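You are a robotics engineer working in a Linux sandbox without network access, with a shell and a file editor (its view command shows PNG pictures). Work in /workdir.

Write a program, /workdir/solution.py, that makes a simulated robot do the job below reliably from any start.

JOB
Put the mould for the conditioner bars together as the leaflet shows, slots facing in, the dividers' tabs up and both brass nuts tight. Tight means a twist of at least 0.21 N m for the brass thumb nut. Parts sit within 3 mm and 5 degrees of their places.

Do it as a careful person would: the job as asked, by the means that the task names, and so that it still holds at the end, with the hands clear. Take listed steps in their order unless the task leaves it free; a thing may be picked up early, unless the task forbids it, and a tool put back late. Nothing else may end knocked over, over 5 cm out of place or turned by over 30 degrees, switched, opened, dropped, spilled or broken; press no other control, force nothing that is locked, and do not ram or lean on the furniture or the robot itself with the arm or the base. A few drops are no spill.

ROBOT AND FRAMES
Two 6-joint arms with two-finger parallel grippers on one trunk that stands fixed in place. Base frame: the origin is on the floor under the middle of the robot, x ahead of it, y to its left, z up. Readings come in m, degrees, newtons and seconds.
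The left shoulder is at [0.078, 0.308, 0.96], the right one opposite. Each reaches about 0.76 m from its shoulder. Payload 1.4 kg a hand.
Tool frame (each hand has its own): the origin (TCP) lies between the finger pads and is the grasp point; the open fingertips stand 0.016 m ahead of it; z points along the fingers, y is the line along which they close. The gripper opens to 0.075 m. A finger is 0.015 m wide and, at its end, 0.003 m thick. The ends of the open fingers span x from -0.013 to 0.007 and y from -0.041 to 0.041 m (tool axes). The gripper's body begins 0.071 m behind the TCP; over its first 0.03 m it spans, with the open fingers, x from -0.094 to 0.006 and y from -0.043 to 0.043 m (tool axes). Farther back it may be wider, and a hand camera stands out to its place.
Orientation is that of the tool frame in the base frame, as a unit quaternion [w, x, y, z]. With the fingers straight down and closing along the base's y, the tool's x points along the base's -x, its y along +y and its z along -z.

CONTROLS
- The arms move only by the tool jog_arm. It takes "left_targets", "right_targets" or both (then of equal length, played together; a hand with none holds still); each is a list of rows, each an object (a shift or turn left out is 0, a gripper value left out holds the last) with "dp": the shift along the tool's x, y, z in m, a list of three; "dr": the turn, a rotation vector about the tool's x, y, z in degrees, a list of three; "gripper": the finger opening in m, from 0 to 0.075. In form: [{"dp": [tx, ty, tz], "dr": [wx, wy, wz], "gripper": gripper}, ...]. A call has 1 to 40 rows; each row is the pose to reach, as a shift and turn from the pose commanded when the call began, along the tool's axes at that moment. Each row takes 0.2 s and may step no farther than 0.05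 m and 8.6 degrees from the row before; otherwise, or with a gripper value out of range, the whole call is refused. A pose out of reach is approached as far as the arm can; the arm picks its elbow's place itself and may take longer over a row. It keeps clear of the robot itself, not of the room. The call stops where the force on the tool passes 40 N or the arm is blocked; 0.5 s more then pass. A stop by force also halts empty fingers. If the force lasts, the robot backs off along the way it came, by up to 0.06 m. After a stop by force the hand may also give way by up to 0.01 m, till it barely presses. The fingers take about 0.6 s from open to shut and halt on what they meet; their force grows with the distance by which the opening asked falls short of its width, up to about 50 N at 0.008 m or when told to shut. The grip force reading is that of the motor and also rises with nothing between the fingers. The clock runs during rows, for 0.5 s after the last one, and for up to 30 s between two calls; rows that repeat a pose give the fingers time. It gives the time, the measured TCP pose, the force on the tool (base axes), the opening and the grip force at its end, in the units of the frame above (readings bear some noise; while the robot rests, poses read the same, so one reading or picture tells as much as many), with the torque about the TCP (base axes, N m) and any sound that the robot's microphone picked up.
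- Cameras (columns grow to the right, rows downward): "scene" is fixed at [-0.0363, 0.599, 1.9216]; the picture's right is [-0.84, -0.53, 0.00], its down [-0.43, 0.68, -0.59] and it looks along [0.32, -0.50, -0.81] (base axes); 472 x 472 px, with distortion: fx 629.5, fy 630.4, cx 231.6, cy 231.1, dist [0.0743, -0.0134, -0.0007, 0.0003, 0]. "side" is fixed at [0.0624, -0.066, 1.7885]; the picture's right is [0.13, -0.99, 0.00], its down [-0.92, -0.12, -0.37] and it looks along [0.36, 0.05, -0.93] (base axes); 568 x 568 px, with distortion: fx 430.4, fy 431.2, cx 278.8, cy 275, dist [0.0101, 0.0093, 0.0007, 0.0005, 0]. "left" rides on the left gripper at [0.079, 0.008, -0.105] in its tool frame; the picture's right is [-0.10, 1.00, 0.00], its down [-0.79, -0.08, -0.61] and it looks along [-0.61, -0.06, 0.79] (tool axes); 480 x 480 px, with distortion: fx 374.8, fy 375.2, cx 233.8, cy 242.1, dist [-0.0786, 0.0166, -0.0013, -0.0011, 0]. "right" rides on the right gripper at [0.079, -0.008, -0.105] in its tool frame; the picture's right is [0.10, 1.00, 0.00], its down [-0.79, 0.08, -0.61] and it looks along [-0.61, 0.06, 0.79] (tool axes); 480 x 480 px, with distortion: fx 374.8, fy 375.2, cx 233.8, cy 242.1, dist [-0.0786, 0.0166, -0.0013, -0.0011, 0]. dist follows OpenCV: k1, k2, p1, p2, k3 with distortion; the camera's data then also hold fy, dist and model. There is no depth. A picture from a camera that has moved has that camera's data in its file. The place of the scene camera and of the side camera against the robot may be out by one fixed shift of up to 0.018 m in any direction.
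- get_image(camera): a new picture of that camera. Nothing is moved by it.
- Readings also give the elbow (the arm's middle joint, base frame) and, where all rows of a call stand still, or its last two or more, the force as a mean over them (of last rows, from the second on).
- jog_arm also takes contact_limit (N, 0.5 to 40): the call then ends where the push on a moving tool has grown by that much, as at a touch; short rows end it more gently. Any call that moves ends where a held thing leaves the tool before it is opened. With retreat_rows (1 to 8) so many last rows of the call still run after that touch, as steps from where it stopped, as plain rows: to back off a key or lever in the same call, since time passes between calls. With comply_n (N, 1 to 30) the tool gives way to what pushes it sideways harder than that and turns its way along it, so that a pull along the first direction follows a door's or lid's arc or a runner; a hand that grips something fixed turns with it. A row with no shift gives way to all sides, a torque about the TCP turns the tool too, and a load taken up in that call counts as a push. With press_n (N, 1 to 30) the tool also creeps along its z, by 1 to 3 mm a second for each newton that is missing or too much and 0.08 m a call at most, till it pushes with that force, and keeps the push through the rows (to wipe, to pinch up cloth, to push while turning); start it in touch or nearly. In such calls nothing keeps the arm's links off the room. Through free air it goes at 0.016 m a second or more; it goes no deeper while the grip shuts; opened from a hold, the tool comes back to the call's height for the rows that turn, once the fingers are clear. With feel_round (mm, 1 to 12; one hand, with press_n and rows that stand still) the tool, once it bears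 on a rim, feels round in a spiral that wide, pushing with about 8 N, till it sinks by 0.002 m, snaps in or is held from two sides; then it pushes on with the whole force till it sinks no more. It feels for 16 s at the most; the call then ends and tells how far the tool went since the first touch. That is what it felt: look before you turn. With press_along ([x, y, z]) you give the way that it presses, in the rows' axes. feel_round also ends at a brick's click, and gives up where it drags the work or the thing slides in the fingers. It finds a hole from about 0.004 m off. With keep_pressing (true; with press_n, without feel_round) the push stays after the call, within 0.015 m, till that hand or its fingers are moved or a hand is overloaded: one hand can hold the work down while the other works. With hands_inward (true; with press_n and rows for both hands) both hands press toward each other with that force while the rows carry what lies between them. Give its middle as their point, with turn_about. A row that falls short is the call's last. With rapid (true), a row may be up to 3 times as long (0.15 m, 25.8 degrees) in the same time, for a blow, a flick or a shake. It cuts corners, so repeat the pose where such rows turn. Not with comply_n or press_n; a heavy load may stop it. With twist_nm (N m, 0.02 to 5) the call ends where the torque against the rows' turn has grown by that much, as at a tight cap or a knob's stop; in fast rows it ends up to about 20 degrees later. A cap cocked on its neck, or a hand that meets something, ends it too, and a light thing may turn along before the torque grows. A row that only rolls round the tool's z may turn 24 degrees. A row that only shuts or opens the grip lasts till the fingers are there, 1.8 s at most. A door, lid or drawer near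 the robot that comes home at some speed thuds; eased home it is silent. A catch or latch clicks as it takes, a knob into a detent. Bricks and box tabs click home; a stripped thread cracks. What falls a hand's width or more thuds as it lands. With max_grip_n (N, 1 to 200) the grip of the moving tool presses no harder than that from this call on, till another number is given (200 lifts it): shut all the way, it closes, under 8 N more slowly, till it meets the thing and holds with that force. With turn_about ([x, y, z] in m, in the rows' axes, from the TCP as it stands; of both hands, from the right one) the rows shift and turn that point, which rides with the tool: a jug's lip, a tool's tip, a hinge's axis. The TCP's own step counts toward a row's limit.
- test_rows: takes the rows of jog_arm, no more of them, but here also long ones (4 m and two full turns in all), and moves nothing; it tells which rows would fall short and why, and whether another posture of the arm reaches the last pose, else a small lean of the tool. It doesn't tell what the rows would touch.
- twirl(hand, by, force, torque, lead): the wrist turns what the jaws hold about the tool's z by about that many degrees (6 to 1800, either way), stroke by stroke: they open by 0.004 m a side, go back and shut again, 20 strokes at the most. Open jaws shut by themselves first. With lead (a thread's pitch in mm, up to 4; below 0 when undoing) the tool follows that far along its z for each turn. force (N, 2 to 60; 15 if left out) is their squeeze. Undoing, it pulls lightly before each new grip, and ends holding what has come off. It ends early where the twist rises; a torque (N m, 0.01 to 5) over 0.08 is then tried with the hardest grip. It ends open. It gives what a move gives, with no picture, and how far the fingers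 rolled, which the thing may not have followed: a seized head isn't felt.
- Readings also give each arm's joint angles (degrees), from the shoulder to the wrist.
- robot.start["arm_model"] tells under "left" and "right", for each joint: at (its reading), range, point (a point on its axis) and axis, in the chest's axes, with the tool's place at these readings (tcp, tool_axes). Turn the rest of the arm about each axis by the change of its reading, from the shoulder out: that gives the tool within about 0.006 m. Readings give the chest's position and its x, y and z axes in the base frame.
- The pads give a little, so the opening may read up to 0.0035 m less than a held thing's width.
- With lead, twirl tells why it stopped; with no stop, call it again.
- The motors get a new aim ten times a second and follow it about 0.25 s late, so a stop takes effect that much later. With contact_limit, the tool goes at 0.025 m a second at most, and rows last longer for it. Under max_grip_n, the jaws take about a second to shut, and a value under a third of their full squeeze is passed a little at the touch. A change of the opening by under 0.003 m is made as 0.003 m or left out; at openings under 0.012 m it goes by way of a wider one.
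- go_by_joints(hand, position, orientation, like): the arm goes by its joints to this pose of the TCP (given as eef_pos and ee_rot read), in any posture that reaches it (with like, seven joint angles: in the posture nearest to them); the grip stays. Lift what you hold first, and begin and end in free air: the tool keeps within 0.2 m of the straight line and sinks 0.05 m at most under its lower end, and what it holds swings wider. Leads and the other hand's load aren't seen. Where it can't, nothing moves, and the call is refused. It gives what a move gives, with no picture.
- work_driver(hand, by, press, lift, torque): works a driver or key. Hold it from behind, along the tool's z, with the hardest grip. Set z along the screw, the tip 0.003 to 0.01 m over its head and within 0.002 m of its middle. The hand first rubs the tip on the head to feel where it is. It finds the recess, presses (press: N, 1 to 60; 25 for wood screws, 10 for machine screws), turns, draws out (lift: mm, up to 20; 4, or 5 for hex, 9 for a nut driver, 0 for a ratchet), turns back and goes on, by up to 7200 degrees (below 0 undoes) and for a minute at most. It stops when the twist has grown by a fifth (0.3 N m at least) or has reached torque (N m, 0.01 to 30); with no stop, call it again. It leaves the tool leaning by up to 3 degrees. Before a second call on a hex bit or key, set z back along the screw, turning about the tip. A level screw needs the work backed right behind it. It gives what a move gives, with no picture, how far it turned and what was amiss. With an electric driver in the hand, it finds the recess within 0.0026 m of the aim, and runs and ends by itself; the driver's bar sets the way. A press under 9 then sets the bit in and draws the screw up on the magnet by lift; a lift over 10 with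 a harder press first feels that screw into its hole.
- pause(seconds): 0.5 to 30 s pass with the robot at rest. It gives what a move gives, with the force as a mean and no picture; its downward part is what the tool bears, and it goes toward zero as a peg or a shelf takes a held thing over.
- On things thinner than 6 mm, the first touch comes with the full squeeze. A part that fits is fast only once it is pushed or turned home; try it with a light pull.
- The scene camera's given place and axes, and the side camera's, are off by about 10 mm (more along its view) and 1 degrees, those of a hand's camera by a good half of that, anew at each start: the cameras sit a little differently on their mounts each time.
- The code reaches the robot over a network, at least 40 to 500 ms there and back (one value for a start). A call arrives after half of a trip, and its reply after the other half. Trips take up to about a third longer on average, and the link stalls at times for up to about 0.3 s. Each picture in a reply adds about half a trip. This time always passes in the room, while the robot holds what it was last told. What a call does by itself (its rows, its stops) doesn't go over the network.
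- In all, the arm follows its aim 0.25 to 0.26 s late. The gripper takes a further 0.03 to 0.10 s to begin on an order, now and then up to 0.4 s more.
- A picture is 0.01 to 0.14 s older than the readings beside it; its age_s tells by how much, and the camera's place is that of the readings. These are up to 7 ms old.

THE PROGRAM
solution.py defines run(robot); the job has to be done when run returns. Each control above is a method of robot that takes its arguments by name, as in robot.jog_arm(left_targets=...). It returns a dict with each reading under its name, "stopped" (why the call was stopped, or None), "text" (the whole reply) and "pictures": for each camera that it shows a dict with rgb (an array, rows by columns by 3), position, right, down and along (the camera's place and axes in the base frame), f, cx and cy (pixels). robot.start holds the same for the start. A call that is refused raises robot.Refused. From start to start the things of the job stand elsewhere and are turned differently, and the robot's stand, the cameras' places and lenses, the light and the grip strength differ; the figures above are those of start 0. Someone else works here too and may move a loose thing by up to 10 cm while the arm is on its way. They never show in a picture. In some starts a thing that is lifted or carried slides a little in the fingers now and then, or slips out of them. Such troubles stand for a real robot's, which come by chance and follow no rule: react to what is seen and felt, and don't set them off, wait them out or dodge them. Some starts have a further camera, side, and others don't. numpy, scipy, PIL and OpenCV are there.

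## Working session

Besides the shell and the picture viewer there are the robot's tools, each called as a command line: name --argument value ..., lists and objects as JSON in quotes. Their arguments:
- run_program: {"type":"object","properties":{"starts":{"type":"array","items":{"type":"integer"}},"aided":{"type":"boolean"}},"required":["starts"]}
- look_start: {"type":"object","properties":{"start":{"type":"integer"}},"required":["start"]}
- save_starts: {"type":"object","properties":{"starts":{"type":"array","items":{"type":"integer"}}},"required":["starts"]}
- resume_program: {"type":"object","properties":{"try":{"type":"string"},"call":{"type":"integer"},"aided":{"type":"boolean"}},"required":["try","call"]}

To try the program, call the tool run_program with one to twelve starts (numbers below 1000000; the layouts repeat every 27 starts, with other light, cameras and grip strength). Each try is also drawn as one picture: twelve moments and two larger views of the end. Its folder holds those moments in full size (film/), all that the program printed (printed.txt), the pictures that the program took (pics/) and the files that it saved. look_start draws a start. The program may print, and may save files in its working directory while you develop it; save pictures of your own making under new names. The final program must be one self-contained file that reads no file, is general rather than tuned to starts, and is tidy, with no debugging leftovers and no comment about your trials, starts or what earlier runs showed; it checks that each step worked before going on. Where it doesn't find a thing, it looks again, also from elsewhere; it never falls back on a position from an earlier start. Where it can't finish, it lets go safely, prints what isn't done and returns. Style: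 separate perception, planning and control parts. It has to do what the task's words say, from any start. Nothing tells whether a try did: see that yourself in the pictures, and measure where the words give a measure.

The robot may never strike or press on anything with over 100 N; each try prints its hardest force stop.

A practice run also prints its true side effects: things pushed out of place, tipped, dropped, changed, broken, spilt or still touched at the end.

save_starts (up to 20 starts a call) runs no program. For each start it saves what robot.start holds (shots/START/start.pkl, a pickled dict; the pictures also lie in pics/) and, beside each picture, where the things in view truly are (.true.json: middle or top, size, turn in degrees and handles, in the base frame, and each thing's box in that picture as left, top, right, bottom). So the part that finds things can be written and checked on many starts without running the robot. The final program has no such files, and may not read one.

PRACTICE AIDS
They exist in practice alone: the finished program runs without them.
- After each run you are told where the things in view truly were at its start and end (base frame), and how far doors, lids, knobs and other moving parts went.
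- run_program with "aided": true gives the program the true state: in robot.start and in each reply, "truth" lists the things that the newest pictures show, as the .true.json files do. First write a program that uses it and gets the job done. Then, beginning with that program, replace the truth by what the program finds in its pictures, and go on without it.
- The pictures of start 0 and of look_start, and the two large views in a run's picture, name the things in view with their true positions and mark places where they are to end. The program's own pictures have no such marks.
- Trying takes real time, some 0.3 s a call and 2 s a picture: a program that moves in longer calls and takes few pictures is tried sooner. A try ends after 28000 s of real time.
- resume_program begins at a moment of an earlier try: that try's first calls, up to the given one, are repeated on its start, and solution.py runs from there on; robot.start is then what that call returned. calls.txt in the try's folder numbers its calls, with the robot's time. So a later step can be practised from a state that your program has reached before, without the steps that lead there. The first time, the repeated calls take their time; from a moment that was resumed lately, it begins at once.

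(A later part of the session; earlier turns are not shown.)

```bash
cd /workdir && wc -l src/*.py && grep RESULT runs/020_start*/log.txt
```

```text
   115 src/a_geometry.py
   276 src/b_shapes.py
   408 src/c_picture.py
   313 src/d_estimate.py
   296 src/e_detect.py
   181 src/f_paths.py
    43 src/f_seats.py
   305 src/g_grasps.py
   156 src/g_site.py
   255 src/h_arm.py
   208 src/i_cell.py
   425 src/j_skills.py
   174 src/k_job.py
  3155 total
runs/020_start0/log.txt:[59] RESULT 1 end wall 46 ok [ 5.8  0.2 11.9] [-0.2  1.4  0. ] 0.009
runs/020_start0/log.txt:[74] RESULT 2 side 46 ok [-4.  -0.  -2.4] [-0.3  0.4 -0.7] 0.0136
runs/020_start0/log.txt:[74] RESULT 2 side 46 fail there is no place to put the side down
runs/020_start1/log.txt:[112] RESULT 2 end wall 46 ok [8.5 0.2 3.5] [-0.1  1.6  0.1] 0.0094
runs/020_start1/log.txt:[126] RESULT 3 end wall 46 ok [ 4.1 -0.4  8.8] [ 0.6  0.5 -0.1] 0.0092
runs/020_start1/log.txt:[141] RESULT 2 side 46 ok [-0.7  0.   4.6] [-0.5  1.8 -0.5] 0.0138
runs/020_start1/log.txt:[141] RESULT 2 side 46 fail there is no place to put the side down
runs/020_start11/log.txt:[61] RESULT 3 end wall 46 ok [ 3.8 -0.6 13.2] [ 1.2 -3.4  0.2] 0.0092
runs/020_start11/log.txt:[76] RESULT 1 end wall 46 ok [ 2.2 -0.4  9. ] [ 1.1 -2.8  0.3] 0.0092
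runs/020_start11/log.txt:[92] RESULT 2 side 46 ok [-5.9  0.2  7.5] [-0.1  3.5 -0.3] 0.0139
runs/020_start11/log.txt:[92] RESULT 2 side 46 fail there is no place to put the side down
runs/020_start16/log.txt:[61] RESULT 1 end wall 46 ok [5.7 0.3 9.2] [-0.1 -1.4  0.3] 0.0094
runs/020_start16/log.txt:[74] RESULT 2 end wall 46 ok [ 4.2 -0.1  3.6] [ 0.7  1.  -0.2] 0.0094
runs/020_start16/log.txt:[91] RESULT 3 side 38 ok [-9.2 -0.2  4.5] [  0.9 -13.4   0.5] 0.0137
runs/020_start16/log.txt:[91] RESULT 3 side 38 fail there is no place to put the side down
runs/020_start19/log.txt:[59] RESULT 1 end wall 46 ok [9.7 0.7 5.9] [-1.7 -0.9  1.7] 0.0092
runs/020_start19/log.txt:[75] RESULT 2 side 46 ok [-4.6 -0.2 -0.4] [ 0.2  1.3 -0.1] 0.0139
runs/020_start19/log.txt:[75] RESULT 2 side 46 fail there is no place to put the side down
runs/020_start2/log.txt:[59] RESULT 2 end wall 38 ok [ 9.3 -0.2  3.9] [ 0.   0.8 -0.2] 0.0092
runs/020_start2/log.txt:[77] RESULT 3 side 46 FAIL the left arm was stopped
runs/020_start2/log.txt:[89] RESULT 1 side 38 FAIL the left arm was stopped
runs/020_start21/log.txt:[60] RESULT 1 end wall 38 ok [3.7 0.2 4.6] [-0.1 -0.4 -0. ] 0.0094
runs/020_start21/log.txt:[78] RESULT 2 end wall 46 ok [ 0.3 -0.2 -3. ] [0.8 0.7 0. ] 0.0094
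runs/020_start21/log.txt:[96] RESULT 1 side 46 ok [ 0.2  0.4 10.6] [-0.3  3.3  0.1] 0.0138
runs/020_start21/log.txt:[96] RESULT 1 side 46 fail there is no place to put the side down
runs/020_start4/log.txt:[62] RESULT 1 side 46 ok [-0.1  0.1  7.7] [0.3 7.4 0.3] 0.0139
runs/020_start4/log.txt:[62] RESULT 1 side 46 fail there is no place to put the side down
runs/020_start5/log.txt:[62] RESULT 3 end wall 46 ok [-6.3 -1.2 13.1] [ 1.9 -5.8 -1. ] 0.0091
runs/020_start5/log.txt:[77] RESULT 1 end wall 46 ok [ 1.9 -0.3 13.2] [ 0.6 -1.9  0.2] 0.0091
runs/020_start5/log.txt:[92] RESULT 2 side 46 ok [ 0.8 -0.1 -2.5] [-0.3 -0.5 -0.4] 0.0137
runs/020_start5/log.txt:[106] RESULT 3 side 46 FAIL the left arm was stopped
runs/020_start6/log.txt:[61] RESULT 1 end wall 46 ok [ 6.5  1.1 13.9] [-1.2  0.7  0.5] 0.009
runs/020_start6/log.txt:[79] RESULT 2 side 46 ok [-1.9  0.1 -2.8] [-0.4 -0.5 -0.6] 0.0138
runs/020_start6/log.txt:[94] RESULT 3 side 46 FAIL the left arm was stopped
runs/020_start7/log.txt:[62] RESULT 1 side 46 FAIL the left arm was stopped
runs/020_start9/log.txt:[111] RESULT 3 end wall 46 ok [10.1  0.2  8.8] [0.1 6.1 0.3] 0.009
runs/020_start9/log.txt:[127] RESULT 1 end wall 46 ok [ 8.5 -0.8 10.5] [ 1.4  0.4 -0.4] 0.0094
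runs/020_start9/log.txt:[142] RESULT 2 side 46 ok [-5.2  0.1 -2.8] [-0.2  0.8 -0.4] 0.0137
runs/020_start9/log.txt:[142] RESULT 2 side 46 fail there is no place to put the side down
```

```bash
cd /workdir && cat exp/x6.py && cat exp/harness.py && cat exp/full.py && cat ev.sh lg.sh
```

```text
MODE=[1]
def _close_in(self, arm, body, hold, force):
    arm.glide(hold.tool, free=False)
    arm.settle_at(hold.tool, tolerance(hold.tool, (2, 1.5, 2), (3, 4, 2)), tries=3)
    frame = inverse(arm.tool) @ hold.frame
    if MODE[0]==1:
        arm.set_grip(0.0, max_grip_n=6)
    if MODE[0]==2:
        arm.grip=0.0
        arm.glide(tipping(hold.frame, hold.grasp, hold.lean), 0.006, free=False, max_grip_n=6)
    arm.set_grip(0.0, max_grip_n=force)
    if not max(hold.grasp.width - 4 * MM, 1.2 * MM) < arm.state.opening < hold.grasp.width + 0.8 * MM:
        raise Lost(body, "wasn't gripped squarely")
    return in_fingers(frame, hold.grasp)
Handling.close_in=_close_in
def main(robot):
    job=_JOB[0]=Job(robot);cell=job.cell;E=job.estimate;job.persist(cell.survey,2)
    k=int(abs(robot.start['left_eef_pos'][0])*1e4)
    for body in cell.loose(WALL)+cell.loose(SIDE):
        k+=1;MODE[0]=1+k%3;F=E.where(body);sh=body.shape
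        if F[2,2]<.9: continue
        gs=[g for g in GRASPS[sh] if g.swings and abs(g.contact[0])<13*MM]
        for lean in (46,38):
            H=Holds(E.arms,cell.obstacles(body),F[None],gs,TAKING,np.array([lean,-lean])*DEG)
            if np.isfinite(H.costs).any(): break
        else: continue
        hold=H.hold(0,H.costs[0].argmin())
        try:
            job.handling.pick(body,hold);arm=cell.arms[hold.hand]
            r=tw(twist_between(inverse(hold.grasp.tool),body.frame))
            log('RESULT',MODE[0],sh.name,lean,'ok',r,arm.state.opening)
            job.let_go()
        except Trouble as t:
            log('RESULT',MODE[0],sh.name,lean,'FAIL' if not job.carrier() and E.where(body)[2,3]<.76 else 'fail',t)
            try:
                for a in cell.arms.values(): cell.come_clear(a)
                if job.carrier(): job.let_go()
            except Trouble: return
run=harness(main)
import pickle,time as _time,io as _io,os as _os,functools as _ft,traceback as _tb
np.set_printoptions(precision=2,suppress=True,linewidth=200)
_LOG=[None];_ROBOT=[None]
def log(*a):
    print('[%d]'%_ROBOT[0].n,*a,file=_LOG[0],flush=True)
class Logged:
    def __init__(s,r,n=0): s.r=r;s.start=r.start;s.Refused=r.Refused;s.n=n;s.t=_time.time();s.spent=0;s.truth=r.start.get('truth');s.time=0
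    def __getattr__(s,name):
        def f(**k):
            t=_time.time();o=getattr(s.r,name)(**k);s.spent+=_time.time()-t;s.n+=1;s.time=o.get('time_s',s.time)
            if o.get('truth'): s.truth=o['truth']
            if name!='get_image':
                extra=[l for l in o['text'].split('\n') if not l.startswith(('time_s','left','right','chest'))]
                if o.get('stopped') or 'out of reach' in o['text'] or name in('twirl','work_driver'): log('   REPLY',name,k if name!='jog_arm' else '',' | '.join(l for l in o['text'].split('\n') if not l.startswith(('chest','left_el','right_el',{'left':'right','right':'left'}[k.get('hand') or ('left' if 'left_targets' in k else 'right')]))))
                elif extra[1:] or extra and 'stops so far' not in extra[0]: log('   REPLY',name,extra)
            return o
        return f
class _P(pickle.Pickler):
    def __init__(s,f):
        super().__init__(f);s.ids={id(v):k for k,v in globals().items() if isinstance(v,Shape) or (isinstance(v,type) and v.__module__==Shape.__module__)}
        s.ids.update({id(g):'g%s %d'%(s.ids[id(sh)],i) for sh,gs in GRASPS.items() for i,g in enumerate(gs)})
    def persistent_id(s,o):
        if isinstance(o,Logged): return 'robot'
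        return s.ids.get(id(o))
class _U(pickle.Unpickler):
    def persistent_load(s,k):
        if k=='robot': return _ROBOT[0]
        if k[0]=='g' and ' ' in k: return GRASPS[globals()[k[1:].split()[0]]][int(k.split()[1])]
        return globals()[k]
def checkpoint(state,what=''):
    with open('ck%d.pkl'%_ROBOT[0].n,'wb') as f:_P(f).dump(state)
    log('CHECKPOINT',what)
def restore_checkpoint(path):
    _ROBOT[0].n=int(path.split('ck')[-1].split('.')[0]);return _U(open(path,'rb')).load()
_NAMES={'mould base':BASE,'slotted side':SIDE,'end wall':WALL,'pink divider':DIVIDER,'clamp bar':BAR,'brass thumb nut':NUT}
def truth_error(E,b):
    T=_ROBOT[0].truth
    if not T: return ''
    T=T['things'] if isinstance(T,dict) else T
    F=E.where(b);c=carry(F,b.shape.centre[None])[0];ts=[t for t in T if _NAMES.get(t['name']) is b.shape]
    if not ts: return ''
    t=min(ts,key=lambda t:length(c-t['centre']))
    return 'est-true %s yaw %.1f tilt %.0f/%d'%(((c-t['centre'])/MM).round(1),wrap(heading(F)-(t['yaw']+(90 if b.shape in(WALL,DIVIDER,BAR) else 0))*DEG,np.pi)/DEG,np.arccos(F[2,2].clip(-1,1))/DEG,t['tilt'])
def tw(t): return '%s %s'%((t[:3]/MM).round(1),(t[3:]/DEG).round(1))
def fs(f): return 'None' if f is None else 'n%3d e%.2f col%.2f con%.2f s%.1f'%(f.count,f.edges,f.colour,f.contrast,f.surprise)
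def after(cls,name):
    def deco(g):
        old=getattr(cls,name)
        def new(*a,**k):
            return g(old,*a,**k)
        setattr(cls,name,new)
    return deco
def overlay(E,pic,scale=2):
    im=(255*(pic.rgb[...,::-1]/255)**.75).astype('u1');im=cv2.resize(im,None,fx=scale,fy=scale,interpolation=cv2.INTER_CUBIC);placed=E.scenery(pic)
    for i,(s,f) in enumerate(placed):
        if length(f[:3,3])>.4: continue
        for u in trace(pic,s,f,placed[:i]+placed[i+1:],most=500).pixels: cv2.circle(im,tuple(np.rint(((u+.5)*scale-.5)*16).astype(int)),11,(0,255,0),-1,cv2.LINE_AA,4)
    return im
_PENDING=[]
def flush_overlay():
    while _PENDING:
        E,pic,n=_PENDING.pop();_os.makedirs('ov',exist_ok=True)
        with open('ov/%03d.pkl'%n,'wb') as f:_P(f).dump((dict(f=pic.focal[0],fy=pic.focal[1],cx=pic.centre[0],cy=pic.centre[1],dist=pic.distortion,rgb=pic.rgb.astype('u1')),[(s.name,FINGERS.index(s) if s in FINGERS else 0,f) for s,f in E.scenery(pic)]))
@after(Arm,'picture')
def _(old,arm):
    flush_overlay();p=old(arm);_PENDING.append((arm.estimate,p,_ROBOT[0].n));return p
@after(Arm,'send')
def _(old,arm,*a,**k):
    flush_overlay();return old(arm,*a,**k)
@after(Arm,'follow')
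def _(old,arm,path,*a,**k):
    q0=arm.joints;r=old(arm,path,*a,**k);h=arm.hand
    log('   follow',h[0],'d',((path[-1]-q0)/DEG).round(2),'miss',((arm.joints-path[-1])/DEG).round(2),tw(twist_between(arm.kinematics.tool(path[-1]),arm.tool)),'F',arm.reply[h+'_contact_force'],'w',arm.state.opening);return r
_RAW=[]
@after(Arm,'learn')
def _(old,arm,command,drive,moved):
    _RAW.append((arm.hand,command,drive,moved,arm.reading,arm.load and (arm.load.shape.name,arm.load.frame),arm.lead.copy(),_ROBOT[0].n));old(arm,command,drive,moved)
@after(Arm,'set_grip')
def _(old,arm,o,**k):
    t=arm.tool;old(arm,o,**k);log('  grip',o,'->',arm.state.opening,arm.reply[arm.hand+'_grip_force'],'moved',tw(twist_between(t,arm.tool)))
@after(Arm,'settle')
def _(old,arm,aim,w,*a,**k):
    m=aim()[1];r=old(arm,aim,w,*a,**k);log('  settle',tw(m),'->',tw(aim()[1]),'%.1f'%r);return r
@after(Cell,'sight')
def _(old,cell,pic,b,*a,**k):
    E=cell.estimate;f0=E.relative(pic,b)[0];fits=[];fit=E.fit
    E.fit=lambda *a,**k:(fits.append(fit(*a,**k)),fits[-1])[1]
    try:r=old(cell,pic,b,*a,**k)
    finally: del E.fit
    log('  sight',b.shape.name,r,' | '.join(map(fs,fits)),'shift',tw(both(E.camera(pic))@twist_between(f0,E.relative(pic,b)[0])),truth_error(E,b));return r
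def hs(h): return '%s c%s tilt %.0f lean %.0f open %.0f at %s'%(h.hand,(h.grasp.contact/MM).round(),np.arccos(-h.tool[2,2])/DEG,h.lean/DEG,h.opening/MM,(h.frame[:3,3]/MM).round())
def stock(cell):
    for b in cell.estimate.bodies:
        F=cell.estimate.where(b)
        if b.shape is not HOLDER: log('  STOCK',b.shape.name,(cell.centre(b)/MM).round(),'yaw %.0f tilt %.0f'%(heading(F)/DEG,np.arccos(F[2,2].clip(-1,1))/DEG),'seated' if b.seat is not None else '',truth_error(cell.estimate,b))
def traced(cls,name,say=lambda *a,**k:'',done=None):
    @after(cls,name)
    def _(old,*a,**k):
        log(name.upper(),'t=%.0f'%_ROBOT[0].time,say(*a,**k))
        try: r=old(*a,**k)
        except Trouble as t:
            if not hasattr(t,'told'): t.told=1;log('TROUBLE in',name,t)
            raise
        if done: done(r,*a,**k)
        return r
def _ck(job,*a): checkpoint(job,'');return ''
traced(Job,'take',_ck);traced(Job,'leave',_ck);traced(Job,'site_base',_ck,lambda r,job:(log('SITED',(place_of(job.cell.base.frame)/(MM,MM,DEG)).round()),checkpoint(job)))
traced(Cell,'survey',done=lambda r,c:stock(c));traced(Cell,'search',lambda c,s:s.name,lambda r,c,s:stock(c));traced(Cell,'come_clear',lambda c,a:a.hand);traced(Cell,'look_round',lambda c,p,n:(p/MM).round())
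traced(Handling,'pick',lambda s,b,h:b.shape.name+' '+hs(h));traced(Handling,'put_down',lambda s,a,h,**k:hs(h));traced(Handling,'hand_over',lambda s,a,g,t:hs(g)+' -> '+hs(t))
traced(Handling,'drag',lambda s,h,stud,d:'%s stud %d by %s from %s'%(hs(h),stud,(d/MM).round(),(place_of(s.cell.base.frame)/(MM,MM,DEG)).round()),lambda r,s,*a:log('DRAGGED',(place_of(s.cell.base.frame)/(MM,MM,DEG)).round()))
traced(Insertion,'push_home',lambda s,*a:s.body.shape.name+' '+hs(s.hold)+' seat %s'%(s.seat[:2,3]/MM).round());traced(Insertion,'descend',done=lambda r,s,*a,**k:log('DESCENDED',r,tw(s.miss())))
traced(Insertion,'let_go')
traced(Screwing,'tighten',lambda s:(_ck(_JOB[0]),s.arm.hand,len(s.sweep(s.arm.hand,s.tool))*4,round(np.arccos(-s.tool[2,2])/DEG)),lambda r,s:log('TIGHTENED z %.1f'%(s.height/MM)))
_JOB=[None]
@after(Job,'run')
def _(old,job): _JOB[0]=job;old(job);stock(job.cell);checkpoint(job,'end')
@after(Arm,'twist')
def _(old,arm):
    r=old(arm);log('  TWIST %.3f lag %.2f fr %.2f'%(r,arm.kinematics.sign*(arm.command-arm.reading)[5]/DEG,arm.lead[5,1]/DEG),arm.reply[arm.hand+'_moment'],'grip',arm.reply[arm.hand+'_grip_force'],arm.state.opening,'t=%.0f'%_ROBOT[0].time);return r
class Enough(BaseException): pass
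CAP=dict(time=2600,troubles=9,shape=None)
@after(Job,'fit_parts')
def _(old,job,shape):
    _JOB[0]=job;job.tries=getattr(job,'tries',Counter());job.tries[shape]+=1
    if shape is CAP['shape'] or sum(job.tries.values())-len(job.tries)>CAP['troubles']: raise Enough
    return old(job,shape)
@after(Job,'carrier')
def _(old,job):
    if _ROBOT[0].time>CAP['time']: raise Enough
    return old(job)
_print=print
def print(*a,file=None,**k):
    if file: _print(*a,file=file,**k)
    else:
        log('PRINT',*a)
        if not str(a[0]).startswith('Trying'): _print(*a)
def harness(main):
    def run(robot):
        _LOG[0]=open('log.txt','w');_ROBOT[0]=Logged(robot)
        try: main(_ROBOT[0])
        except Enough: print('CAPPED');stock(_JOB[0].cell);checkpoint(_JOB[0],'end')
        except Exception: log(_tb.format_exc());print(_tb.format_exc()[-400:])
        finally: flush_overlay();pickle.dump(_RAW,open('raw.pkl','wb'));r=_ROBOT[0];import resource;print('MB',resource.getrusage(0).ru_maxrss>>10,'calls',r.n,'sim %.0f real %.0f robot %.0f'%(r.time,_time.time()-r.t,r.spent))
    return run
def resumed(path,site=False):
    def main(robot):
        job=restore_checkpoint(path);Cell.survey=lambda c:None
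        if not hasattr(job,'site'): job.site,job.pulls=(None if site else job.cell.base.frame),0
        job.run()
    return main
run=harness(run)
#!/bin/bash
# events of a run: ev.sh 019_start0
grep -E "^\[[0-9]+\] (DRAG|PICK|PUT_DOWN|HAND_OVER|PRINT|TIGHTEN|SITED|PUSH_HOME|DESCENDED|SEARCH|SURVEY|NUDGE|RAKE)|REPLY|Traceback" runs/$1/log.txt | sed -E 's/ +/ /g; s/\. / /g; s/\.\]/]/g; s/\[ /[/g' | sed -E "s/(REPLY jog_arm) time_s.*(stopped|out of reach)/\1 \2/" | cut -c1-${2:-150}
#!/bin/bash
# lg.sh run from to [width]
awk -v a=$2 -v b=$3 '{n=substr($1,2,length($1)-2)+0; if(n>=a&&n<=b)print}' runs/$1/log.txt | grep -v CHECKPOINT | sed -E 's/ +/ /g; s/\. / /g; s/\.\]/]/g; s/\[ /[/g; s/ \]/]/g; s/-0 /0 /g; s/ d \[[^]]*\] miss \[[^]]*\]//' | cut -c1-${4:-170}
```

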